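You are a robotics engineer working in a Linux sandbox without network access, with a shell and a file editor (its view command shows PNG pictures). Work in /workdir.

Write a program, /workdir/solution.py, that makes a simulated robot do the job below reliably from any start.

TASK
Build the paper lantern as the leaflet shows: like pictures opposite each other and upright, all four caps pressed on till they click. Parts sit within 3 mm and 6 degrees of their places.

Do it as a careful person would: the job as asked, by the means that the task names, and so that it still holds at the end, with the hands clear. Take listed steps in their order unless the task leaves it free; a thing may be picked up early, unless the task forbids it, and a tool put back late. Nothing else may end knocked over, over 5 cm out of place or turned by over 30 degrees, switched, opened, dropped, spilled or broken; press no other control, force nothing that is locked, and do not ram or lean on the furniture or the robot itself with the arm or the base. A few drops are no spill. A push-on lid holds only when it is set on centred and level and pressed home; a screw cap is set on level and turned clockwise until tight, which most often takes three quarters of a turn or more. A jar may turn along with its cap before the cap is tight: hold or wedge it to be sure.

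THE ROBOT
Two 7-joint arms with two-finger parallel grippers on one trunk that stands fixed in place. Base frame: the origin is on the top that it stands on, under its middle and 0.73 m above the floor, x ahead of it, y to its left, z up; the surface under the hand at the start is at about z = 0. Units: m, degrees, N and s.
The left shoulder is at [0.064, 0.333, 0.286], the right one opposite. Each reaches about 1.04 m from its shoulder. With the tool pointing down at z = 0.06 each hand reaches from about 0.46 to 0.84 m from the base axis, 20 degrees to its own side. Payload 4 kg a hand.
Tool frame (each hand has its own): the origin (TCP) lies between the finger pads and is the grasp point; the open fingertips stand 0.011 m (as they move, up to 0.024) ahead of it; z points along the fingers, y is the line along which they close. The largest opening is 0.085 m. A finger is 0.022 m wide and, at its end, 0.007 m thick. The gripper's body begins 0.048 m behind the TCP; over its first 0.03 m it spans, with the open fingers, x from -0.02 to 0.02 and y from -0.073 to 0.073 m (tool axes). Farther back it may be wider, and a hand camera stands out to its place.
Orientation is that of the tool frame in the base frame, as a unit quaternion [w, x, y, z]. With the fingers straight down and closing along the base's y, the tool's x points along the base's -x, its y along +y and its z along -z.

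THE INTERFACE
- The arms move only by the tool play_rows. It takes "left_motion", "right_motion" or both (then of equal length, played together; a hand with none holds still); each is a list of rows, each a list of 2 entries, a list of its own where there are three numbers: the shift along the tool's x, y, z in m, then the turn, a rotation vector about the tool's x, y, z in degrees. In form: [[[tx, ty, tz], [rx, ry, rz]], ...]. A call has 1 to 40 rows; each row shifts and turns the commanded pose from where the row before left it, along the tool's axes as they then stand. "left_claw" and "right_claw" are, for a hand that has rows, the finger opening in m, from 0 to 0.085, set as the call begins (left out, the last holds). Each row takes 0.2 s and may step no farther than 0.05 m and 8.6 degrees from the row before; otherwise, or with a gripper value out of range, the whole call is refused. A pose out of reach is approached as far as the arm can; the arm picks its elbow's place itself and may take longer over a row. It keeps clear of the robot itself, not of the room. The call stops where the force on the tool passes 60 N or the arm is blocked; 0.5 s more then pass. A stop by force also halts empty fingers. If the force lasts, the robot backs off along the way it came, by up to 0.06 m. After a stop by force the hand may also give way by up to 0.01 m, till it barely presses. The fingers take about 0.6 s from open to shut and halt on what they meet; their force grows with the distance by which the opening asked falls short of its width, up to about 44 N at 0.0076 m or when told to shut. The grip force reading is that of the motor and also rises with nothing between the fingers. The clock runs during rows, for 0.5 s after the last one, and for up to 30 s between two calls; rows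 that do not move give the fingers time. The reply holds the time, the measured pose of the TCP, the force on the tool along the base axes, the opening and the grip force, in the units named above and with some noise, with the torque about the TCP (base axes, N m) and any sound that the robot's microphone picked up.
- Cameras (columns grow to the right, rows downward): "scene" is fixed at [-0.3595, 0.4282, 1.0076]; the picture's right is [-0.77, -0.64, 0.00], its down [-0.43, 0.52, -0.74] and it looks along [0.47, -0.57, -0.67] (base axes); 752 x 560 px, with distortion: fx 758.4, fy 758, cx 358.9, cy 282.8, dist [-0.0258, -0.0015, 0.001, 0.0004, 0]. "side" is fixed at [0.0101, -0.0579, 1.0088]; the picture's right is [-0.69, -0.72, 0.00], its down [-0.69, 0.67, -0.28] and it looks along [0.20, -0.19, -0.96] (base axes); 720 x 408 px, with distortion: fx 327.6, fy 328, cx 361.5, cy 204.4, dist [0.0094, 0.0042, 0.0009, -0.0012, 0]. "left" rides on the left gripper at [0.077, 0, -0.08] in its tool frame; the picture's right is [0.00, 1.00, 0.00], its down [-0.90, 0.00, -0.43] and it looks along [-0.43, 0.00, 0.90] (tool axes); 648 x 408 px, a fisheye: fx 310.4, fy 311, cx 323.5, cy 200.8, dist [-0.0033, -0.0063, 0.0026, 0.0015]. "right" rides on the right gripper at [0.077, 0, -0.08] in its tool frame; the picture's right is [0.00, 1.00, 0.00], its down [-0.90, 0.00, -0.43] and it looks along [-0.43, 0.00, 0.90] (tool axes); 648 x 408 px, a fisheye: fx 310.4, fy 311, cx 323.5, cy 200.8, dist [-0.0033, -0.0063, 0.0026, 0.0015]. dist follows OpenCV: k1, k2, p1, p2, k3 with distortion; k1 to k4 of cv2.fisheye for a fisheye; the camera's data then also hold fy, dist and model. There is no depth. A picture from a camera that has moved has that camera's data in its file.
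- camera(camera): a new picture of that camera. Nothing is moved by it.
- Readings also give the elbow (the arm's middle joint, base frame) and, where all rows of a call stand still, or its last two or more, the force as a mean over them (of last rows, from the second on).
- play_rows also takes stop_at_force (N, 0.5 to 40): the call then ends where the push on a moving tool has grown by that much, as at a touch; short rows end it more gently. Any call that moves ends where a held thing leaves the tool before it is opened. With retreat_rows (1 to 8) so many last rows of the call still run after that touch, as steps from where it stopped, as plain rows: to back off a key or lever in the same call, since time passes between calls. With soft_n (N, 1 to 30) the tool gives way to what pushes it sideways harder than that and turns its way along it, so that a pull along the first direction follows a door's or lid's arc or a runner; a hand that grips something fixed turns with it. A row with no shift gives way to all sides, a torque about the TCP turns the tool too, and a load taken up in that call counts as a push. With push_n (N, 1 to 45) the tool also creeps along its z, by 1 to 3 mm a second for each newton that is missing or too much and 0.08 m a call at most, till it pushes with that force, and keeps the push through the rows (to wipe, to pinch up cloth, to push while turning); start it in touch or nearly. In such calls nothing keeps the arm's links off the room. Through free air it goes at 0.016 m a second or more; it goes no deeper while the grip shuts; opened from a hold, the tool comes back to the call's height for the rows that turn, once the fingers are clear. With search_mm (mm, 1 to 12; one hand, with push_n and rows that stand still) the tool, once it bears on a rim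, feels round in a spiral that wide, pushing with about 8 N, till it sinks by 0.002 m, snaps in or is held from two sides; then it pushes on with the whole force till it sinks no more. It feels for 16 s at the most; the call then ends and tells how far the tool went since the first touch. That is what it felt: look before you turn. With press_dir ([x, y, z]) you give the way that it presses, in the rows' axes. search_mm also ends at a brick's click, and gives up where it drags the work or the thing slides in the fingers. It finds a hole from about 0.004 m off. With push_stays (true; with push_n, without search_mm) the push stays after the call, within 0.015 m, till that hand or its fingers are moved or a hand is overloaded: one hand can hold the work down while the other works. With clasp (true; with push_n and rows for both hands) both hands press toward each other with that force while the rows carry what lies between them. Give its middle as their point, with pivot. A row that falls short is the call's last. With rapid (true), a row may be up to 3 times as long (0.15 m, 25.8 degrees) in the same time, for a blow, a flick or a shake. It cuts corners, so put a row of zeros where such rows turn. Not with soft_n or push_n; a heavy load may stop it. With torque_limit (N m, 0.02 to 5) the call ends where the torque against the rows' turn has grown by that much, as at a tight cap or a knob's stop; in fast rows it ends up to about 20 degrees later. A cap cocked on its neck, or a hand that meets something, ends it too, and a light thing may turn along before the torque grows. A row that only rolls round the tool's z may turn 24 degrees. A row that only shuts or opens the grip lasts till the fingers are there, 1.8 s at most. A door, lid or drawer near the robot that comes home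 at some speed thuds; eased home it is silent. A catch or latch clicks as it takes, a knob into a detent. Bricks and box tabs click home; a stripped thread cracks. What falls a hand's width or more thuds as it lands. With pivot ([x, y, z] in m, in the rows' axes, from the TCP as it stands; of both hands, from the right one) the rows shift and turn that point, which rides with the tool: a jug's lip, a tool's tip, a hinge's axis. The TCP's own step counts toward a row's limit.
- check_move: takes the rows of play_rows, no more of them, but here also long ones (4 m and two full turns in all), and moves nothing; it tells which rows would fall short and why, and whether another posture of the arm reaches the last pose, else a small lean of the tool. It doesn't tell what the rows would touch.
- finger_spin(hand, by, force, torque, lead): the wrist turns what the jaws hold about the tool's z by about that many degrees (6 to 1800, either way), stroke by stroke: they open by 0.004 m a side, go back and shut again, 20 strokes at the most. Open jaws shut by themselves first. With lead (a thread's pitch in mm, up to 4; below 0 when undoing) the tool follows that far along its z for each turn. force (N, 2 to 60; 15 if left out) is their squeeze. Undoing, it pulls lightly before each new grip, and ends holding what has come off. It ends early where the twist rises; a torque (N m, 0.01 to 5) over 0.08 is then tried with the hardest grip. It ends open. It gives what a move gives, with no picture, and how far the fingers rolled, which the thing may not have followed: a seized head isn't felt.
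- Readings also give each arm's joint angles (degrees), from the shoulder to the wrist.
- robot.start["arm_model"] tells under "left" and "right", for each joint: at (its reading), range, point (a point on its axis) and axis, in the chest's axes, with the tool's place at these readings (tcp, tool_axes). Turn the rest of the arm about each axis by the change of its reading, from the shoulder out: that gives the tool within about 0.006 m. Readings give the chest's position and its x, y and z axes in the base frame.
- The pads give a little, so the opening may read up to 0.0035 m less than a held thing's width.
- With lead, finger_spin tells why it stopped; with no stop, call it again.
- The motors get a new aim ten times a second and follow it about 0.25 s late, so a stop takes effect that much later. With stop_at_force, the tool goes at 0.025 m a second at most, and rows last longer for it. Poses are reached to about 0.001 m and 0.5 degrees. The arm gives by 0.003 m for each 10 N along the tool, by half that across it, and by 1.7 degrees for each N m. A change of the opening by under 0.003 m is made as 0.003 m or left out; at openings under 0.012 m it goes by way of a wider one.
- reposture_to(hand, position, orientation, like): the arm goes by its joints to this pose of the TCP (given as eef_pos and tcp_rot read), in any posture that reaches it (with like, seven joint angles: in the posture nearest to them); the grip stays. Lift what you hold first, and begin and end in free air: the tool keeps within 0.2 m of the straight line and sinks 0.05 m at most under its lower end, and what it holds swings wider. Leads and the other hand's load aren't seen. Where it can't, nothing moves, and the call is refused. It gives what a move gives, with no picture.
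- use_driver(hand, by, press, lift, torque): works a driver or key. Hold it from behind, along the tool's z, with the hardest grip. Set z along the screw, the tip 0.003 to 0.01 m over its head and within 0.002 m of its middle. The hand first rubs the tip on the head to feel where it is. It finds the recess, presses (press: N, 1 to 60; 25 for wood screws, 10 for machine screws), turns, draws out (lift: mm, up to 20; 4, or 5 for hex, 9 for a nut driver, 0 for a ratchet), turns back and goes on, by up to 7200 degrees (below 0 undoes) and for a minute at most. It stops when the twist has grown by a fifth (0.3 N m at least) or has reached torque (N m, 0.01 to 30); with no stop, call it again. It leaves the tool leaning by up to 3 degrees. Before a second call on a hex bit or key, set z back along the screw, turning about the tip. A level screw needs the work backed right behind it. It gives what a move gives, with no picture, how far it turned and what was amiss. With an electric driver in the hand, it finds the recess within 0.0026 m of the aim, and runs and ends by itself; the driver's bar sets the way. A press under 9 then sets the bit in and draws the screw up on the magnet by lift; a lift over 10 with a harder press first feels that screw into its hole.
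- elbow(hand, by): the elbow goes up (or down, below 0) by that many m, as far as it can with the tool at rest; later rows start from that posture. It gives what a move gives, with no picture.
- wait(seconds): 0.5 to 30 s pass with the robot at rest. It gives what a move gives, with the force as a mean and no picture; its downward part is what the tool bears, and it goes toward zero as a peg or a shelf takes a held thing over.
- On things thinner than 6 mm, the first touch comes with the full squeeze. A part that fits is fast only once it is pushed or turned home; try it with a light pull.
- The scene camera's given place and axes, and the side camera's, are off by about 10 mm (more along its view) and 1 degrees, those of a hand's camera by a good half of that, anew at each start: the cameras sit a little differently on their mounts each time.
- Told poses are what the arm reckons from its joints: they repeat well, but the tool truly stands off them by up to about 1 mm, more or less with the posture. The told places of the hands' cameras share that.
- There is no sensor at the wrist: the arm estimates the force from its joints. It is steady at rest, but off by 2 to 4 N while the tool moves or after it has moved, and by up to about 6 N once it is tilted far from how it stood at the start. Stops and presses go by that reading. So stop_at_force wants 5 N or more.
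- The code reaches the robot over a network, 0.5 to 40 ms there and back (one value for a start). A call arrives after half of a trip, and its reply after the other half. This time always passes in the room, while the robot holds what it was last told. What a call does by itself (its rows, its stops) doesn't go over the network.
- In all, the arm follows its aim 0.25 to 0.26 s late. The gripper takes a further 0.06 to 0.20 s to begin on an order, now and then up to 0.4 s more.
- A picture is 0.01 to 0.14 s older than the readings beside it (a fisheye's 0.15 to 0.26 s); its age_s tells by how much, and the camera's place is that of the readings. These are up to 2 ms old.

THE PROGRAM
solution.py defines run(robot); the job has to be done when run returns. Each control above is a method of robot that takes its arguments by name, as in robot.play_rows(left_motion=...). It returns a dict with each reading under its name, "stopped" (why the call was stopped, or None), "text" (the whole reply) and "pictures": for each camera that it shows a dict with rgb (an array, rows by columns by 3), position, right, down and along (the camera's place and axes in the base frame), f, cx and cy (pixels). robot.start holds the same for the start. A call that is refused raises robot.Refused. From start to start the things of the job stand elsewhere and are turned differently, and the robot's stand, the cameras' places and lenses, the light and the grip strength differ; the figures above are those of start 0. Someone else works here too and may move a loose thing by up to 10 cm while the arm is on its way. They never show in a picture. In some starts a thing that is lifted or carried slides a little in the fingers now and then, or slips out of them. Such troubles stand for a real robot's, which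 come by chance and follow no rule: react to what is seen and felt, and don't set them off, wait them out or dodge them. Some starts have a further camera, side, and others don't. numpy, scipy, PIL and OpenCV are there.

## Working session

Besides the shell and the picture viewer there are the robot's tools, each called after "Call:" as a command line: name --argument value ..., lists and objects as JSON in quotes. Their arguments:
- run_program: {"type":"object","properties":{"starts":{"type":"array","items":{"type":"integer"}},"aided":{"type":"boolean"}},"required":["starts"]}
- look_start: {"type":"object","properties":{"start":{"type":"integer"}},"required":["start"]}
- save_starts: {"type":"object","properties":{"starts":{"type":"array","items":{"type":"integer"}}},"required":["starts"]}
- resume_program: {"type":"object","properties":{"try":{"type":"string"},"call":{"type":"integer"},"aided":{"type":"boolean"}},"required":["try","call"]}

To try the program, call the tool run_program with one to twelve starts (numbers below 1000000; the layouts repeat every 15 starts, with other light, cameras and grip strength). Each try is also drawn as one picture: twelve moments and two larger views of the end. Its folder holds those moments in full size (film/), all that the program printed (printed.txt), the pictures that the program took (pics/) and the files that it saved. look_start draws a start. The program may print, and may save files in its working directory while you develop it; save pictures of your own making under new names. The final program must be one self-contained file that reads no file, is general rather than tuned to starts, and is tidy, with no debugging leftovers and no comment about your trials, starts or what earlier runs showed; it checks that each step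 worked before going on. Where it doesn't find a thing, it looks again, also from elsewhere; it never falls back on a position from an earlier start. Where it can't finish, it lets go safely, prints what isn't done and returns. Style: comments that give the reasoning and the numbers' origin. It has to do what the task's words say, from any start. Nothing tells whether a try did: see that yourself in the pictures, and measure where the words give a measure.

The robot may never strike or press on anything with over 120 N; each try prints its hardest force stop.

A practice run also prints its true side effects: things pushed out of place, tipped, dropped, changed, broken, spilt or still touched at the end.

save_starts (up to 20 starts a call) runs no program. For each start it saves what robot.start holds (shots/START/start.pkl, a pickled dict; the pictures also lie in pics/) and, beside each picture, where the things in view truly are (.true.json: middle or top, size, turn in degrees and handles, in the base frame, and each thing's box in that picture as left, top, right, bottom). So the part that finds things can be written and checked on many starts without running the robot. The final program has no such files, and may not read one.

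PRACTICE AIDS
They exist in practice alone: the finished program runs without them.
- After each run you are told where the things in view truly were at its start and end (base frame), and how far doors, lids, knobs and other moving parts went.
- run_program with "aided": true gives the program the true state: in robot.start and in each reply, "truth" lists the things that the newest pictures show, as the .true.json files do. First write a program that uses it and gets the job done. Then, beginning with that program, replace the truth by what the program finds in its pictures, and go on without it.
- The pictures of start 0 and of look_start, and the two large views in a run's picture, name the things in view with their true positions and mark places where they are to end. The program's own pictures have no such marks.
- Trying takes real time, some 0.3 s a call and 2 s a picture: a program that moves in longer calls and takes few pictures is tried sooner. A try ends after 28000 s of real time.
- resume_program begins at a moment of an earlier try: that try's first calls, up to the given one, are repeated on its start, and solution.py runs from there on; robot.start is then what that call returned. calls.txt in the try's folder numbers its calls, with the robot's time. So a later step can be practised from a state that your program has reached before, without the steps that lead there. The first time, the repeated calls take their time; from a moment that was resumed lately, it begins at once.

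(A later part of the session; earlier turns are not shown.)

```bash
cd /workdir && cat src/70_job.py
```

```text
# --------------------------------------------------------------------------------------- building

# The leaflet's steps: the kind of part, its picture, and which of the base's seats for that kind it takes.
STEPS = [('candle', None, [0]), ('post', None, [0, 1, 2, 3]), ('panel', 'toadstool', [0, 2]), ('panel', 'fir', [1, 3]),
         ('crown', None, [0]), ('cap', None, [0, 1, 2, 3])]
# How a part may be off between the pads, which leave it free in their own plane only.
IN_HAND = (0.0007, 0.0003, 0.001, 0.3, 1.2, 0)
TURNED = (0.001, 0.0003, 0.0005, 0.3, 4, 0)         # its height is known by touch
SLID = (0.004, 0.0003, 0.006, 0.3, 6, 0)
# Where a part is tried in turn, along the tool's x and y. The second try is set on the rim on purpose: that
# tells how far the part has slid. The camera judges x less well, as it looks at the part from that side.
RETRIES = [(0, 0), (0, 0.007), (0, 0), (0.0015, 0), (-0.0015, 0), (0, 0.0012), (0, -0.0012), (0.003, 0), (-0.003, 0)]
PATIENCE = 30       # mishaps after which the job is given up


class Builder:
    def __init__(self, cell):
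        self.cell, self.base = cell, cell.base
        self.clicked = []           # caps that were heard to click
        self.silent = []            # caps, once for each press that gave no click
        self.move = None            # the move under way
        self.aim = None             # the tool pose that it is making for
        self.refused_by = []        # hosts that the part in hand would not go into
        self.misses = 0             # how often in a row a part seemed to be out of its place
        self.missed = []            # parts in the lantern, once for each time that they were gone for in vain

    def build(self):
        for _ in range(PATIENCE):
            try:
                self.recover()
                while self.undone():
                    self.advance()
                return self.check_lantern()
            except Trouble as trouble:
                print('Going on after this:', trouble)
                self.note(trouble)
        raise Stuck('too many things went wrong')

    def undone(self):
        """The steps that are not done, each as a name, its loose parts and its free seats."""
        taken, steps = [thing.seat for thing in self.cell.things], []
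        for kind, picture, numbers in STEPS:
            seats = [self.base.seats[kind][number] for number in numbers]
            parts = [part for part in self.cell.all(kind) if part.picture == picture]
            placed = [part for part in parts if part.seat in seats]
            if kind == 'cap' and (unpressed := [cap for cap in placed if not cap.built_in]):
                steps.append(('press the caps', unpressed, []))
            if len(placed) < len(seats):
                steps.append((' '.join(filter(None, ('put in', str(len(seats) - len(placed)), picture, kind))),
                              [part for part in parts if part not in placed],
                              [seat for seat in seats if seat not in taken]))
        return steps

    def advance(self):
        _, parts, seats = self.undone()[0]
        if not parts:
            raise Stuck('a part is missing')
        if not seats:
            return self.press(parts[0])
        for part in self.cell.family(self.base)[1:]:
            part.built_in |= part.kind != 'cap' and part.seat in self.base.seats[part.kind]
        move = self.move = self.choose(parts, seats)
        if move.hand.held is None:
            self.fetch(move)
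        self.deliver(move)
        self.move = None
        self.check_part(move)

    # ------------------------------------------------------------------------------ choosing

    def choose(self, parts, seats):
        """The next move. A part that has strayed or sits askew comes first, as it may be in the way of the rest."""
        cell = self.cell
        held = [[hand.held] for hand in cell.hands if hand.held is not None]
        first = [part for part in parts if part.host is self.base or part.strayed]
        for some in held or [[part] for part in first] + [[part for part in parts if part not in first]]:
            if some and some[0].host is self.base and self.missed.count(some[0]) > 2:
                self.leave(some[0], seats)
            if some and (move := self.plan(some, seats, some[0] in parts)):
                return move
        part = (held or [first or parts])[0][0]
        if self.refused_by or any(hand.barred for hand in cell.hands):
            for failures in (self.refused_by, *(hand.barred for hand in cell.hands)):
                failures.clear()
            raise Trouble(f'every way with the {part.kind} has failed once')
        if part.host is self.base:
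            self.leave(part, seats)
        if not part.strayed:
            part.strayed = True
            raise Trouble(f'none of the usual grips serves for the {part.kind}')
        if part.host is None and not held and self.shove(part):
            cell.lose(part)
            raise Trouble(f'the {part.kind} lay awkwardly and had to be pushed aside')
        raise Stuck(f'neither arm can bring the {part.kind} to its place')

    def leave(self, part, seats):
        """Gives up on a part that seems askew in the lantern; the last check tells whether it really is."""
        part.seat = min(seats, key=lambda seat: length(place_of(seat.pose) - part.place))
        raise Trouble(f'the {part.kind} cannot be gripped again and stays as it is')

    def plan(self, parts, seats, wanted):
        """A move straight into the lantern if there is one, else to where the part can be gripped anew."""
        move = best_move(self.cell.hands, parts, seats) if wanted and self.base not in self.refused_by else None
        for further in (1, 2) if wanted else (0,):
            move = move or next(filter(None, (self.way_down(part, seats, further) for part in parts)), None)
        return move

    def way_down(self, part, seats=(), further=0, upright=False):
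        """The best move that sets a part down outside the lantern, or None.

        If further is given, so many more moves at most have to bring it on to one of the seats. A
        post that lies awkwardly needs two: it is laid where it can be stood up in its rack.
        """
        spare = [seat for seat in self.cell.spare_seats(part) if seat.host not in self.refused_by
                 and (seat.pose[2, 2] > 0.9 or not upright)]
        moves = filter(None, (next(moves, None) for moves in offers_for(self.cell.hands, part, spare)))
        moves = sorted(moves, key=lambda move: move.cost + 90 * (move.goal[2, 2] < 0.9)
                       + 150 * length(place_of(move.goal) - part.place))
        return next((move for move in moves
                     if (not further or self.leads_on(move, seats, further)) and move.path() is not None), None)

    def leads_on(self, move, seats, further):
        """Whether a part could go on to one of the seats from where a move leaves it."""
        cell, things, there = self.cell, self.cell.things, Thing(move.thing.kind, move.landing, move.seat)
        cell.things, there.strayed = [there if thing is move.thing else thing for thing in things], move.thing.strayed
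        onward = (self.way_down(there, seats, further - 1, upright=True) if further > 1
                  else best_move(cell.hands, [there], seats))
        cell.things = things
        return onward is not None

    # ----------------------------------------------------------------------------- one part

    def shove(self, part):
        """Pushes a part to where the hands have more room, and tells whether there was a way to do so."""
        for push, hand in itertools.product(pushes_for(self.cell.hands, part, self.cell.table), self.cell.hands):
            for over, behind, *_, end, risen in ways_to_push(hand, part, push)[:4]:
                try:
                    hand.go(over, 0)
                except OutOfReach:
                    continue
                if hand.can_follow([behind, end, risen]):
                    self.cell.doubted = part.place
                    if not hand.feel(behind, 8):
                        hand.feel(end, 10)
                    hand.straight(shift(z=0.05) @ hand.tool, 0.015)
                    return True
        return False

    def fetch(self, move):
        cell, hand, thing, handling = self.cell, move.hand, move.thing, HANDLING[move.thing.kind]
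        self.aim = thing.pose @ move.grip
        hand.go(self.aim @ shift(z=-handling.standoff), opening_for(thing))
        views, group = [hand.steady_look()], cell.family(thing.host or thing)
        score = best_fit(views, group, cell.things, [(group[0].pose, STEADY, 5), (group[0].pose, FLAT, 12)])
        if thing.host:
            ways = [(thing.pose, PLAY.get(thing.kind, SNUG), 5)]
            score = min(score, best_fit(views, [thing], cell.things, ways, thing.pose) + 0.15)
        # A poor picture must not outweigh a second look for ever.
        if score < 0.5 / (1 + 0.5 * self.misses) and filling(views, group, cell.things)[1] > SPECK:
            self.misses += 1
            if thing.strayed and thing.host is None:        # it may lie in another attitude than was thought
                cell.lose(thing)
            raise Trouble(f'the {thing.kind} is not where it was')
        self.misses, self.aim = 0, thing.pose @ move.grip
        pick, rise = self.aim, lift_height(thing)
        if not hand.can_follow([pick, shift(z=rise) @ pick]):
            raise OutOfReach(f'the {hand.side} arm cannot take the {thing.kind} that way')
        path = move.path()
        if path is None or not hand.can_follow([pick, *thinned(np.vstack(path)), move.goal @ move.grip]):
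            self.aim = move.goal @ move.grip
            raise OutOfReach(f'the {hand.side} arm cannot bring the {thing.kind} to its place that way')
        hand.settle(pick @ shift(z=-handling.standoff + 0.015))
        if hand.feel(pick, 8):
            hand.barred.append(pick)
            raise Trouble(f'the fingers met something on their way to the {thing.kind}')
        hand.settle(pick)
        hand.grasp(thing, move.grip)
        hand.straight(shift(z=rise) @ hand.tool, 0.015)
        self.look_at_held(hand)

    def look_at_held(self, hand, host=None, touched=False):
        """Corrects how the held part sits in the fingers and, in the same picture, where its host stands.

        The camera sees the plane of the pads edge-on, so a slide and a turn look much alike. They
        are told apart only once the part has touched down, and given a free rein only then, or
        when the picture does not fit at all.
        """
        cell, thing, views = self.cell, hand.held, [hand.steady_look()]
        pads = hand.tool @ shift(z=0.011)
        frame = pads @ turn('y', np.degrees(np.arctan2(pads[2, 0], pads[2, 2])))
        turns = pads @ turn('y', (-5, 5, -12, 12, -25, 25, -45, 45)) @ inverse(pads)
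        if touched:
            ways = [(slide @ thing.pose, TURNED, 12) for slide in (np.eye(4), *turns[:4])]
        else:
            ways = [(thing.pose, IN_HAND, 6)]
            ways += [(slide @ thing.pose, SLID, 12) for slide in (*turns[2:], shift(z=-0.005), shift(z=-0.014))]
        best_fit(views, [thing], cell.things, ways[:1] if thing.kind == 'cap' else ways, frame,
                 *((0.05, 0.9) if touched else (0.25, 0.5)))
        hand.grip = inverse(thing.pose) @ hand.tool
        if host is not None:
            ways = [(host.pose, (0.001, 0.001, 0, 0, 0, 0.5), 6), (host.pose, FLAT, 12)]
            group = cell.family(host)
            if filling(views, group, cell.things)[1] > SPECK and best_fit(
                    views, group, cell.things, ways, bonus=0.25) < 0.35 / (1 + self.misses):
                self.misses += 1
                raise Trouble(f'the {host.kind} is not where it was')

    def deliver(self, move):
        hand, thing, handling = move.hand, move.thing, HANDLING[move.thing.kind]
        self.aim, clicks = move.goal @ hand.grip, self.cell.clicks
        self.check_hold(move)
        hand.go(shift(z=move.seat.entry + handling.hover) @ self.aim)
        self.check_hold(move)
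        self.put_in(move)
        hand.held, thing.pose, thing.seat = None, move.landing, move.seat
        self.refused_by, self.misses = [], 0
        hand.set_fingers(handling.width + 0.014)
        hand.straight(hand.tool @ shift(z=-handling.standoff), 0.02)
        if thing.kind == 'cap' and thing.host is self.base and self.cell.clicks > clicks:
            self.clicked.append(thing)

    def check_hold(self, move):
        """Fingers that have closed further hold a cap by its dome, where it tilts: it has to be gripped anew."""
        if move.thing.kind == 'cap' and move.seat.host and move.hand.reading('opening') < move.hand.gripped - 0.0008:
            self.refused_by.append(move.seat.host)
            raise Trouble('the cap has slid in the fingers')

    def put_in(self, move):
        """Lowers the held part into its seat until it touches. One that stops early is lifted and tried again.

        A cap is let go just above the bead of its pin, and pressed afterwards. A panel that catches by
        one corner turns in the fingers from about 6 N on and would prise the posts apart, so it creeps in.
        """
        hand, thing, seat, handling = move.hand, move.thing, move.seat, HANDLING[move.thing.kind]
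        end = 0.003 if thing.kind == 'cap' and seat.host is self.base else (move.landing - move.goal)[2, 3] - 0.004
        for attempt, offset in enumerate(RETRIES):
            if attempt != 1:
                self.look_at_held(hand, seat.host, attempt > 1)
            home = shift(*hand.tool[:2, :2] @ offset) @ move.goal @ hand.grip
            hand.settle(shift(z=seat.entry + handling.hover) @ home)
            stopped = handling.sag > 0.01 and hand.feel(shift(z=seat.entry + 0.011) @ home, 8)
            if not stopped:
                hand.settle(shift(z=seat.entry + 0.011) @ home)
                stopped = thing.kind == 'panel' and hand.creep(shift(z=seat.entry - 0.007) @ home, 3 + 0.5 * attempt)
            if not stopped:
                hand.feel(shift(z=end) @ home, handling.push)
            height = thing.place[2] - move.goal[2, 3]
            if seat.host is None or height < min(0.7 * seat.entry, handling.hover):
                return
            if height > seat.entry - 0.005:         # it stands on the rim, which tells how far it has slid
                end -= max(0, height - seat.entry) * (end < 0)
                thing.pose = shift(z=seat.entry - height) @ thing.pose
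                hand.grip, height = inverse(thing.pose) @ hand.tool, seat.entry
            hand.straight(shift(z=seat.entry + handling.hover - height) @ hand.tool, 0.015)
        self.refused_by.append(seat.host)
        raise Trouble(f'the {thing.kind} does not go into the {seat.host.kind}')

    def press(self, cap):
        """Presses a cap home with the shut fingertips: in a grip it would ride up between the pads.

        A cap clicks at 14 to 21 N and sinks by 1.3 mm as it does. The arm gives about 0.6 mm for each newton.
        """
        cell, top = self.cell, cap.place + (0, 0, CAP_HEIGHT)
        hands = sorted(cell.hands, key=lambda hand: length(place_of(hand.tool) - top))
        hand = next((hand for hand in hands if hand.aim_at(top, fingertips(0) + 0.025, 0)), None)
        if hand is None:
            raise Stuck('neither arm can press a cap')
        tool = hand.tool
        edge = np.clip(-0.05 * tool[2, :2], -0.007, 0.007)      # a leaning hand presses with its lower edge
        tool[:3, 3] = top - tool[:3, :3] @ (*edge, fingertips(0))
        hand.play([STILL] * 3, 0)
        hand.settle(shift(z=0.016) @ tool)
        clicks, sunk = cell.clicks, 0
        hand.feel(shift(z=0.005) @ tool, 8)
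        hand.play([STILL] * 3)
        at_rest = hand.reading('contact_force')[2]
        while sunk < 0.04 and hand.tool[2, 3] > tool[2, 3] - 0.006:
            aim = tool.copy()
            aim[2, 3], sunk = hand.tool[2, 3] - 0.003, sunk + 0.003
            hand.play(rows_through([hand.tool, aim]) + [STILL] * 2)
            if cell.clicks > clicks and cap not in self.clicked:
                self.clicked.append(cap)
            if hand.reading('contact_force')[2] - at_rest > (24 if cap in self.clicked else 38):
                break
        bare = hand.tool[2, 3] < tool[2, 3] - 0.006
        hand.straight(shift(z=sunk + 0.03) @ hand.tool, 0.015)
        self.silent += [cap] * (cap not in self.clicked)
        cap.built_in = cap in self.clicked or self.silent.count(cap) > 2
        if not cap.built_in:
            cell.doubted = cap.place
            if bare:
                cell.lose(cap)
            raise Trouble('the fingers met no cap' if bare else 'a cap did not click')

    # ------------------------------------------------------------------------------- checks

    def check_part(self, move):
        """Looks at a part that was let go, from above and from its outer side."""
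        cell, thing, views = self.cell, move.thing, [move.hand.steady_look()]
        cell.doubted = thing.place
        if thing.kind == 'cap' and thing.host is None:      # let go from over the table, it may roll or tip
            cell.lose(thing)
            return cell.review(thing.place)
        if thing.host is self.base:
            x, y, _ = thing.middle - self.base.place
            outward = np.degrees(np.arctan2(y, x)) if np.hypot(x, y) > 0.02 else 180
            views += filter(None, [move.hand.view_of(thing.middle, 0.15, 45, outward)])
        checked = [thing.host] * (thing.host is not None) + [thing] * (thing not in self.clicked)
        if not all(cell.verify(views, each) for each in checked):
            raise Trouble(f'the {thing.kind} is not where it was put')
        if move.seat.host is self.base and thing.seat is not move.seat:
            raise Trouble(f'the {thing.kind} does not sit right')
        cell.doubted = None

    def check_lantern(self):
        """Looks at the finished lantern from two corners, and gives what is amiss."""
        cell = self.cell
        views = cell.look_round(self.base.place + (0, 0, 0.1), 0.17, yaw_of(self.base.pose) + np.array([45, 225]), 55)
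        amiss = ['a cap was not heard to click' for cap in cell.all('cap') if cap not in self.clicked]
        for part in cell.family(self.base):
            filled, pixels = filling(views, [part], cell.things)
            if pixels > SPECK and filled < 0.4 and part.kind != 'candle':     # the candle stands in the shade
                amiss.append(f'a {part.kind} does not show in its place')
            if part.host is self.base and not stands_in(part, part.seat):
                amiss.append(f'a {part.kind} sits askew')
            if part.kind == 'panel' and picture_on(views, part, cell.things) not in (None, part.picture):
                amiss.append(f'the picture opposite a {part.picture} is not the same')
        return amiss

    # ------------------------------------------------------------------------------ mishaps

    def note(self, trouble):
        """Learns from a move that failed: a pose is not tried again, or its place is looked at."""
        if self.move is not None and isinstance(trouble, OutOfReach):
            self.move.hand.barred.append(self.aim)
        elif self.move is not None:
            self.cell.doubted = self.move.thing.middle
            self.missed += [self.move.thing] * (self.move.thing.host is self.base)

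    def recover(self):
        """Takes the hand out of the work the way that it came in, and brings the model up to date."""
        cell, move, self.move = self.cell, self.move, None
        if move is not None:
            hand, handling = move.hand, HANDLING[move.thing.kind]
            if hand.held is None:
                hand.set_fingers(max(hand.reading('opening'), handling.width + 0.014))
            ways_out = [hand.tool @ shift(z=-0.06)] * (hand.held is None) + [shift(z=0.03) @ hand.tool]
            free = hand.room().allows(np.array(ways_out), hand.tool_balls(), 0)
            if free.any():
                hand.straight(ways_out[free.argmax()], 0.015)
        if cell.doubted is not None or cell.lost:
            cell.review(cell.lost[0][0].place if cell.doubted is None else cell.doubted)

    def put_away(self):
        """Sets down what is still in a hand: in a spare place, or else wherever it touches first."""
        for hand in self.cell.hands:
            try:
                self.refused_by = []
                if hand.held is not None and (move := self.way_down(hand.held)):
                    self.deliver(move)
            except Trouble as trouble:
                print('While setting a part down:', trouble)
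            if hand.held is not None:
                hand.held = None
                hand.feel(shift(z=-hand.tool[2, 3]) @ hand.tool, 8)
                hand.set_fingers(hand.reading('opening') + 0.014)
                hand.straight(hand.tool @ shift(z=-0.06))


def run(robot):
    cell, builder = Cell(robot), None
    try:
        cell.survey()
        cell.inspect('post')
        cell.inspect('panel')
        builder = Builder(cell)
        amiss = builder.build()
        print('Not done: ' + ', '.join(amiss) if amiss else 'The lantern is built.')
    except (Trouble, Stuck) as reason:
        print('Cannot finish:', reason)
        print('Not done:', ', '.join(step[0] for step in builder.undone()) if builder else 'all steps')
    try:
        if builder:
            builder.put_away()
        for hand in cell.hands:
            hand.park()
    except Trouble as trouble:
        print('The hands could not be taken clear:', trouble)
```

```bash
cd /workdir && cat src/60_cell.py
```

```text
# ------------------------------------------------------------------------------- knowing the table

def modelled(kind, pose=np.eye(4)):
    """A thing at a pose; a rack comes with its four parts."""
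    thing = Thing(kind, pose)
    return [thing] + [Thing(part, seat.pose, seat) for part, seats in thing.seats.items() for seat in seats
                      if kind != 'base']


def border_of(table, leaflet):
    """The space beyond the table's edges, up to the height of a railing. A hand may overhang an edge by 0.05 m.

    The edge that the leaflet faces is open, as that is where its reader would stand.
    """
    reach, front = table.solids[0].half[:2] + 0.05, yaw_of(leaflet.pose) - 90 - yaw_of(table.pose)
    return Thing('border', table.pose, solids=[block((1, 3, 0.2), (reach[n % 2] + 0.5, 0, 0), 'table', turn('z', yaw))
                                               for n, yaw in enumerate(QUARTERS) if abs(wrap(yaw - front)) > 45])


def stands_in(part, seat):
    """Whether a part sits right in a seat, judged at its middle."""
    middle = shift(*place_of(part.solids[0].frame) * (0, 0, 1))
    offs = np.array([step_between(home @ middle, part.pose @ middle) for home in seat.pose @ twins_of(part)])
    return (np.abs(np.c_[offs[:, :3], np.degrees(offs[:, 3:])]) < LEEWAYS.get(part.kind, LEEWAY)).all(1).any()


def groove_signs(views, post, things):
    """For the post's faces toward +x, +y, -x and -y: how much darker the middle is, and how well seen."""
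    sums, weights = np.zeros(4), np.zeros(4)
    heights = np.linspace(0.06, SHOULDER - 0.006, 14)
    for view, (number, yaw) in itertools.product(views, enumerate(QUARTERS)):
        face = post.pose @ turn('z', yaw)
        toward = carry(inverse(face), [view.eye])[0]
        facing = toward[0] / np.hypot(*toward[:2])
        points = carry(face, [(0.01, y, z) for z in heights for y in (-0.0066, 0, 0.0066)])
        seen = view.sees(points, things).reshape(-1, 3).all(1)
        if facing > 0.4 and toward[0] > 0.035 and seen.sum() > 2:
            light = np.log(sample(view.image, view.pixels(points).reshape(-1, 3, 2)).mean(-1)[seen])
            weight = facing ** 2 * seen.sum() * toward[0] / length(toward - (0, 0, 0.1)) ** 2
            sums[number] += weight * np.median(light[:, ::2].min(1) - light[:, 1])
            weights[number] += weight
    return sums / np.maximum(weights, 1e-9), weights


def picture_on(views, panel, things):
    """Which picture a panel shows, or None if too little of it is in sight."""
    paper = np.array([(x, 0, z) for x in np.linspace(-0.036, 0.036, 13) for z in np.linspace(0.03, 0.115, 15)])
    counts = {'toadstool': 0.0, 'fir': 0.0}
    for view in views:
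        toward = unit(carry(inverse(panel.pose), [view.eye])[0] - (0, 0, 0.07))
        points = carry(panel.pose, paper + (0, 0.0025 * np.sign(toward[1]), 0))
        pixels = view.pixels(points[view.sees(points, things)])[None]
        if abs(toward[1]) > 0.15 and pixels.size:
            for name in counts:
                counts[name] += sample(view.colour(name), pixels).sum()
    best = max(counts, key=counts.get)
    return best if counts[best] > 6 and counts[best] > 0.8 * sum(counts.values()) else None


class Cell:
    """The robot and what it knows of the table."""

    def __init__(self, robot):
        self.robot, self.readings = robot, robot.start
        self.hands = [Hand(self, side) for side in ('left', 'right')]
        self.things = []
        self.lost = []          # groups of things that are not where they were
        self.fences = {}        # round lost hosts, which are in the way still
        self.doubted = None     # a place that has to be looked at before going on
        self.table = None
        self.border = []        # round the table: what stands beyond it is not known
        self.spots = []         # places of the table that were seen bare
        self.clicks = 0         # how many have been heard

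    def call(self, control, **arguments):
        try:
            self.readings = getattr(self.robot, control)(**arguments)
        except self.robot.Refused as refusal:
            raise OutOfReach(f'{control} was refused: {refusal}') from None
        self.clicks += any(line.startswith('heard') and ('snap' in line or 'click' in line)
                           for line in self.readings['text'].splitlines())
        return self.readings

    def all(self, kind):
        return [thing for thing in self.things if thing.kind == kind]

    @property
    def base(self):
        return self.all('base')[0]

    def family(self, host):
        """A thing and the parts that stand in it."""
        return [host] + [thing for thing in self.things if thing.host is host]

    def lose(self, thing):
        """Takes a thing, with what stands in it, out of the model until it is found again."""
        group, thing.seat, thing.strayed = self.family(thing), None, True
        self.things = [other for other in self.things if other not in group]
        self.lost.append(group)
        if thing.seats:         # it may have been moved by 0.1 m
            top = max(carry(member.pose, member.skin())[:, 2].max() for member in group)
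            drum = lathe([(thing.radius + 0.1, 0), (thing.radius + 0.1, top)], (0, 0, 0), 'table')
            self.fences[thing] = Thing('fence', thing.pose, solids=[drum])

    def seat_of(self, part):
        """The seat that a part stands in; where it stands askew, one that only tells how far to lift it."""
        for seat in (seat for host in self.things for seat in host.seats.get(part.kind, ())):
            x, y, z = part.place - place_of(seat.pose)
            if np.hypot(x, y) < 0.015 and stands_in(part, seat):
                return seat
            if np.hypot(x, y) < 0.008 and -0.005 < z < seat.entry and part.pose[2, 2] > 0.9:
                return Seat(seat.host, inverse(seat.host.pose) @ part.pose, seat.entry)
        return None

    def take_seat(self, part):
        """Notes what a part stands in. A seat in the lantern has so little play that it gives the pose."""
        part.seat = self.seat_of(part)
        if part.seat in self.base.seats.get(part.kind, ()):
            part.pose = min(part.seat.pose @ twins_of(part), key=lambda pose: apart(pose, part.pose)[1])

    def has_room(self, thing):
        """Whether a thing can be where it is thought to be: in a seat, or for the most part outside of all others."""
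        inside = [solid.holds(carry(inverse(other.pose) @ thing.pose, thing.core()))
                  for other, solid in pieces_of(self.things) if other is not thing]
        return not inside or np.any(inside, 0).mean() < 0.2 or self.seat_of(thing) is not None

    def stands_out(self, views, group):
        """Whether a find has room and an outline of its own; else it may be a piece of something of its colour."""
        things = [thing for thing in self.things if thing not in group] + group
        return self.has_room(group[0]) and sum(len(outline(view, group, things)[0]) for view in views) > 4 * FEW

    def spare_seats(self, part):
        """Where a part can be set down outside the lantern: in its rack, or on the table."""
        others, handling = [thing for thing in self.things if thing is not part], HANDLING[part.kind]
        for rack in self.all(part.kind + ' rack'):
            for seat in rack.seats[part.kind]:
                if all(length(thing.place - place_of(seat.pose)) > 0.01 for thing in self.things):
                    yield from (Seat(rack, seat.local @ turn('z', yaw), seat.entry)
                                for yaw in (QUARTERS if part.kind == 'post' else [0]))
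        for rest in handling.rests:
            rest = max(rest @ turn('z', QUARTERS), key=lambda pose: pose[2, :3] @ part.pose[2, :3])
            rest = shift(z=rest[2, 3]) @ part.laid_flat(rest)
            rest[:2, 3] -= carry(rest, part.core()).mean(0)[:2]
            skin, taken = carry(rest, part.skin(0.03)), []
            for spot in self.spots:
                if len(taken) < 8 and all(length(spot - other) > 0.1 for other in taken):
                    poses = [on_table(*spot, yaw) for yaw in (range(0, 360, 45) if rest[2, 2] < 0.5 else [0])]
                    poses = [pose for pose in poses if gaps_to(others, carry(pose, skin), 0, table=False).min() > 0.03]
                    taken += [spot] * bool(poses)
                    yield from (Seat(None, pose @ rest, 0.004) for pose in poses)

    def look_round(self, place, distance, bearings, slant=40):
        """Pictures of a place from several sides, by the free hand that has it best within reach."""
        hands = sorted(self.hands, key=lambda hand: abs(length((place - hand.arm.foot)[:2]) - 0.42)
                       + (hand.held is not None))
        views = (next(filter(None, (hand.view_of(place, distance, slant, bearing) for hand in hands)), None)
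                 for bearing in bearings)
        return list(filter(None, views))

    # ------------------------------------------------------------------------------ first look

    def sweep(self, radius, swings):
        """Overhead pictures round the foot of each arm; the long side of a picture lies outward."""
        views = []
        for hand in self.hands:
            for swing in swings:
                try:
                    hand.go(shift(*hand.arm.foot) @ turn('z', swing * hand.outward) @ shift(radius, 0, 0.43)
                            @ turn('z', 90) @ DOWN @ turn('y', 20), FULLY_OPEN if hand.held is None else None)
                except OutOfReach:
                    continue
                views.append(hand.steady_look())
        return [view for view in views if view.useful]

    def search(self, kind, count, views, rough=False):
        """Adds up to count things of a kind to the model: the likeliest whose outlines are there.

        In a rough search the cameras are too far off for outlines, so colour alone counts.
        """
        found, cell = [], 0.012 if kind == 'leaflet' or rough else 0.006 if kind in PERIODS else 0.004
        for pose, score in Map(views, self.things, (0.3, 0), 0.9, cell).candidates(modelled(kind), 2 * count + 1):
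            group = modelled(kind, pose)
            if rough:
                found.append((score * filling(views, group, self.things + group)[0], group))
            elif score > 0.5:
                agrees = best_fit(views, group, self.things + group, [(pose, FLAT, 10)])
                if kind == 'leaflet':       # it covers the same ground either way round
                    ways = [(way, FLAT, 10) for way in group[0].pose @ turn('z', (0, 180))]
                    agrees = best_fit(views, group, self.things + group, ways, bonus=0)
                if agrees > (0.25 if kind == 'leaflet' else 0.4) and self.stands_out(views, group):
                    found.append((score ** 2 * agrees, group))
        for _, group in sorted(found, key=lambda entry: -entry[0]):
            if count and all(length(group[0].place - thing.place) > 0.018 for thing in self.all(kind)):
                self.things += group
                count -= 1

    def large_things(self):
        return [Guess(self.family(thing)) for thing in self.things if thing.kind in PERIODS]

    def level_cameras(self, views):
        """A first calibration: the pictures of the large things have to agree with each other."""
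        for kind in PERIODS:
            self.search(kind, 1, views, rough=True)
        for reach in (24, 12):
            fit(views, self.large_things(), self.things, reach, self.hands)
        self.things = []

    def survey(self):
        """Finds everything. Large things come first: they calibrate the cameras for the small ones."""
        for hand in self.hands:
            hand.rise()
        for hand in sorted(self.hands, key=lambda hand: -hand.tool[1, 3] * hand.outward):
            hand.park()
        views = []
        for sweep in SWEEPS:
            views += self.sweep(*sweep)
            if self.hands[0].doubt > 0.005:
                self.things = []
                self.level_cameras(views)
            for kind in PERIODS:
                if not self.all(kind):
                    self.search(kind, 1, views)
            if self.all('base'):
                if self.hands[0].doubt > 0.005:
                    self.calibrate(views)
                for kind in KIT:
                    if len(self.all(kind)) < KIT[kind]:
                        self.search(kind, KIT[kind] - len(self.all(kind)), views)
            missing = [kind for kind, count in KIT.items() if len(self.all(kind)) < count]
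            if not missing:
                self.table = Map(views, self.things, (0.3, 0), 1.1, 0.01).table()
                self.border = [border_of(self.table, *self.all('leaflet'))]
                self.spots = Map(views, [], (0.4, 0), 0.6, 0.02).bare_spots()
                return
        raise Stuck('not found: ' + ', '.join(missing))

    def calibrate(self, overview):
        """Finds how the cameras really sit on the hands.

        Rolling the wrist swings a mount's error round while the things stay put, which tells the
        two apart; two distances tell a shift of the camera from a tilt.
        """
        fit(overview, self.large_things(), self.things, 10, self.hands)
        flat = [Guess([thing]) for thing in self.all('base') + self.all('crown')]
        for hand in self.hands[::-1]:
            target = self.base.place + (0, 0, BASE_TOP)
            views = [hand.view_of(target, distance, roll=roll) for distance, roll in
                     ((0.27, 130), (0.13, 135), (0.13, 45), (0.13, -45), (0.13, -135), (0.27, -50))]
            overview += filter(None, views)
            for reach in (12, 5):
                fit([view for view in overview if view.hand is hand], flat, self.things, reach, [hand])
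            hand.doubt = 0.003
        fit(overview, self.large_things(), self.things, 8)

    def inspect(self, kind):
        """Looks at a rack from its sides until all of its parts are known."""
        rack, views = self.all(kind + ' rack')[0], []
        for side in (45, 225, 135, 315, 0, 180) if kind == 'post' else (90, 270, 60, 240, 120, 300):
            views += self.look_round(rack.place + (0, 0, 0.11), 0.14, [yaw_of(rack.pose) + side], 45)
            if not self.verify(views, rack):
                self.review(rack.place)
                views = []
            if len(views) > 1:
                fit(views, [Guess([rack])] + [Guess([part], PLAY[kind], part.pose) for part in self.all(kind)],
                    self.things)
                unread = [part for part in self.all(kind) if not self.read(views, part)]
                pictures = [part.picture for part in self.all(kind) if part not in unread]
                if kind == 'panel' and len(unread) == 1 and len(set(pictures)) == 2:
                    unread.pop().picture = min(pictures, key=pictures.count)        # there are two of each
                if not unread:
                    return
        raise Stuck(f'could not tell the {kind}s apart')

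    def read(self, views, part):
        """Reads which way round a post stands, or what a panel shows. Tells whether that is certain."""
        if part.kind == 'post':
            signs, weights = groove_signs(views, part, self.things)
            votes = np.clip(signs / GROOVE_DARK - 1, -1, 1) * weights / (weights + 5)
            scores = votes + np.roll(votes, -1)
            certain = np.diff(np.sort(scores))[-1] > 0.5
            part.pose = part.pose @ turn('z', 90 * scores.argmax() * certain)
            return certain
        if part.kind == 'panel':
            picture = picture_on(views, part, self.things)
            part.picture = picture or part.picture
            return picture is not None
        return True

    # ----------------------------------------------------------------------------- second looks

    def verify(self, views, thing):
        """Corrects a thing by pictures, and tells whether it is still there; if not, it is lost.

        What the pictures show too little of is left as it is. A dark part on the dark crown or base
        has little outline to agree with.
        """
        group, before = self.family(thing), thing.pose
        if filling(views, group, self.things)[1] < SPECK:
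            return True
        if thing.host is None:
            there = best_fit(views, group, self.things, [(before, STEADY, 5), (before, FLAT, 12)]) > 0.4
        else:
            ways = self.ways_home(thing, before) if thing.host is self.base else [(before, PLAY[thing.kind], 4)]
            score = best_fit(views, group, self.things, ways + [(before, ASKEW, 10)], before, bonus=0.2)
            there = score > (0.5 if thing.tone == 'pale' else 0.3)
            if thing.kind == 'post' and not thing.built_in:
                self.read(views, thing)
            self.take_seat(thing)
        if not there:
            self.lose(thing)
        return there

    def review(self, place):
        """Looks again at the loose things round a place, and finds those that are lost.

        What has fallen is sought first, as it may cover things that are still in their places.
        What is built in counts as loose until panels hold the posts and hide the candle.
        """
        views = self.look_round(place * (1, 1, 0) + (0, 0, 0.05), 0.22, (180, 60, 300))
        walled = any(panel.built_in for panel in self.all('panel'))
        loose = [thing for thing in self.things if (thing.kind in HANDLING or thing.seats)
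                 and not (thing.built_in and walled) and all(thing is not hand.held for hand in self.hands)
                 and length((thing.place - place)[:2]) < 0.25]
        self.find_lost(views, [])
        for thing in sorted(loose, key=lambda thing: thing.host is not None):
            if thing in self.things:
                self.verify(views, thing)
        self.find_lost(views, SWEEPS)
        if self.lost:
            raise Stuck(f'a {self.lost[0][0].kind} is nowhere to be seen')
        self.doubted = None

    def find_lost(self, views, sweeps):
        for group in sorted(self.lost, key=lambda group: -group[0].radius):
            if self.find(group, views, sweeps):
                self.lost.remove(group)
                self.fences.pop(group[0], None)

    def find(self, group, views, sweeps):
        """Looks for a lost thing, round its last place and then in sweeps all over; tells whether it was found.

        Only when a clear find cannot be had will a poorer one do.
        """
        thing, last = group[0], group[0].pose
        for sweep, least in zip((None, *sweeps), (0.6, 0.6, 0.52, 0.45)):
            views = views + self.sweep(*sweep) if sweep else views
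            masked = [other for other in self.things
                      if other.tone == thing.tone or other.kind == 'leaflet' or thing.seats]
            area = Map(views, masked, *(((0.3, 0), 0.9, 0.006) if sweep else (place_of(last), 0.3, 0.004)), self.table)
            if thing.seats:
                move_group(group, on_table(0, 0, yaw_of(last) - PERIODS[thing.kind] / 2))
                poses = [pose @ thing.pose for pose, _ in area.candidates(group, 3)]
            else:
                poses = [pose for pose, _, _ in self.ways_home(thing, last)]
                poses += area.landings(thing, self.things, 0.06 if sweep else 0.22)
                if thing.kind == 'cap' and not sweep:
                    poses.append(self.on_crown(views, thing))
            self.things += group
            found = False
            try:
                tried = [(self.try_at(views, group, pose), thing.pose) for pose in poses]
                for score, pose in sorted(tried, key=lambda pair: -pair[0]):
                    move_group(group, pose)
                    if found := score > 0.25 and self.has_room(thing) and self.confirm(group, least):
                        return True
            finally:
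                if not found:
                    self.things = [other for other in self.things if other not in group]
                    move_group(group, last)
        return False

    def ways_home(self, part, pose):
        """Ways to fit a part had it dropped from a pose straight into a free seat."""
        return [(min(seat.pose @ turn('z', QUARTERS), key=lambda home: apart(home, pose)[1]),
                 SNUG if host is self.base else PLAY[part.kind], 4)
                for host in self.things for seat in host.seats.get(part.kind, ())
                if length((seat.pose - pose)[:2, 3]) < 0.015
                and all(other.seat is not seat for other in self.things if other is not part)]

    def on_crown(self, views, cap):
        """The likeliest pose of a cap had it fallen onto the crown, where its colour does not give it away."""
        poses = self.all('crown')[0].pose @ on_bars(*np.arange(-0.06, 0.06, 0.01)) @ shift(z=CROWN_THICK / 2)
        ways = [(pose, FLAT, 6) for pose in poses
                if all(length(place_of(pose) - other.place) > 0.025 for other in self.all('cap'))]
        best_fit(views, [cap], self.things + [cap], ways, bonus=0)
        return cap.pose

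    def try_at(self, views, group, pose):
        """Fits a thing near a pose, in each attitude that it could be mistaken in, and gives its agreement.

        It lies flat on the table or, a cap, on the crown. Any other pose has to agree better: a little
        if a known thing props it or it rocks on its dome, much if not.
        """
        thing, others, results = group[0], [other for other in self.things if other not in group], []
        middle = shift(*place_of(thing.solids[0].frame))
        about = shift(*place_of(pose @ middle)) if thing.kind == 'cap' else pose @ middle
        if thing.kind in ('crown', 'panel') and pose[2, 2] < 0:     # either way up, these have the same outline
            about = about @ turn('y', 180)
        ground = (CROWN_SEAT + CROWN_THICK) * (thing.kind == 'cap' and pose[2, 3] > CROWN_SEAT)
        for start in about @ np.array(ATTITUDES.get(thing.kind, [np.eye(4)])) @ inverse(middle):
            flat = shift(z=ground) @ thing.laid_flat(start)
            results.append((best_fit(views, group, self.things, [(flat, FLAT, 12)]), thing.pose))
            if not thing.seats and results[-1][0] < 0.8:
                score = best_fit(views, group, self.things, [(start, FREE, 12)])
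                propped = gaps_to(others, carry(thing.pose, thing.skin(0.008)), 0, table=False).min() < 0.004
                rocks = thing.kind == 'cap' and thing.pose[2, 2] < -0.25 and thing.lowest < ground + 0.002
                if thing.lowest > -0.002:
                    results.append((score - (0.05 if propped or rocks else 0.2), thing.pose))
        score, pose = max(results, key=lambda result: result[0])
        if ways := self.ways_home(thing, pose):
            seated = best_fit(views, group, self.things, ways, pose)
            if seated > score - 0.15:       # a seat draws in what falls close to it
                return seated
        move_group(group, pose)
        return score

    def confirm(self, group, least):
        """Takes close pictures of a thing that seems to be found, and tells whether it is that thing."""
        thing = group[0]
        across = np.degrees(np.arctan2(thing.pose[1, 2], thing.pose[0, 2])) + 90
        distance = 0.28 if thing.seats else 0.11 if thing.kind == 'cap' else 0.15
        views = self.look_round(thing.middle, distance, across + np.array(QUARTERS))
        if self.try_at(views, group, thing.pose) < least or not self.stands_out(views, group):
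            return False
        for bearing in (45, 225, 135, 315):
            if not self.read(views, thing):
                views += self.look_round(thing.middle, 0.12, [across + bearing], 55)
        self.take_seat(thing)
        return True


END_FOR_END = [np.eye(4), turn('x', 180)]
ATTITUDES = {'post': END_FOR_END, 'candle': END_FOR_END,        # a cap is nearly a ball to the cameras
             'cap': END_FOR_END + [turn('z', yaw + tilt) @ turn('x', tilt)
                                   for tilt, step in ((90, 45), (118, 45), (150, 90)) for yaw in range(0, 360, step)]}
KIT = {'leaflet': 1, 'panel rack': 1, 'post rack': 1, 'base': 1, 'crown': 1, 'candle': 1, 'cap': 4}
SWEEPS = [(0.36, (-62, -20, 25, 70)), (0.5, (-40, 0, 45, 90)), (0.27, (-70, -35, 5, 50, 110))]     # radius, swings
SNUG = (0.0007, 0.0007, 0.0003, 0.5, 0.5, 0.7)      # the play of a part in the lantern
ASKEW = (0.002, 0.002, 0.006, 3, 3, 3)      # a part that did not go home
# How far a part may seem to be off in its seat. A cap stands 2 mm proud until it is pressed. A panel's
# foot lies in shade, which blurs its height and its lean; between two posts it can only be in their grooves.
LEEWAY = (0.003, 0.003, 0.003, 5, 5, 5)
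LEEWAYS = {'cap': (0.003, 0.003, 0.006, 5, 5, 5), 'panel': (0.004, 0.004, 0.008, 10, 5, 5)}
GROOVE_DARK = 0.4       # about half of what a groove is darker than the wood beside it, as a logarithm
PLAY = {'post': (0.001, 0.001, 0, 0.7, 0.7, 2), 'panel': (0.002, 0.001, 0, 2, 0, 0.7)}      # in their racks
```

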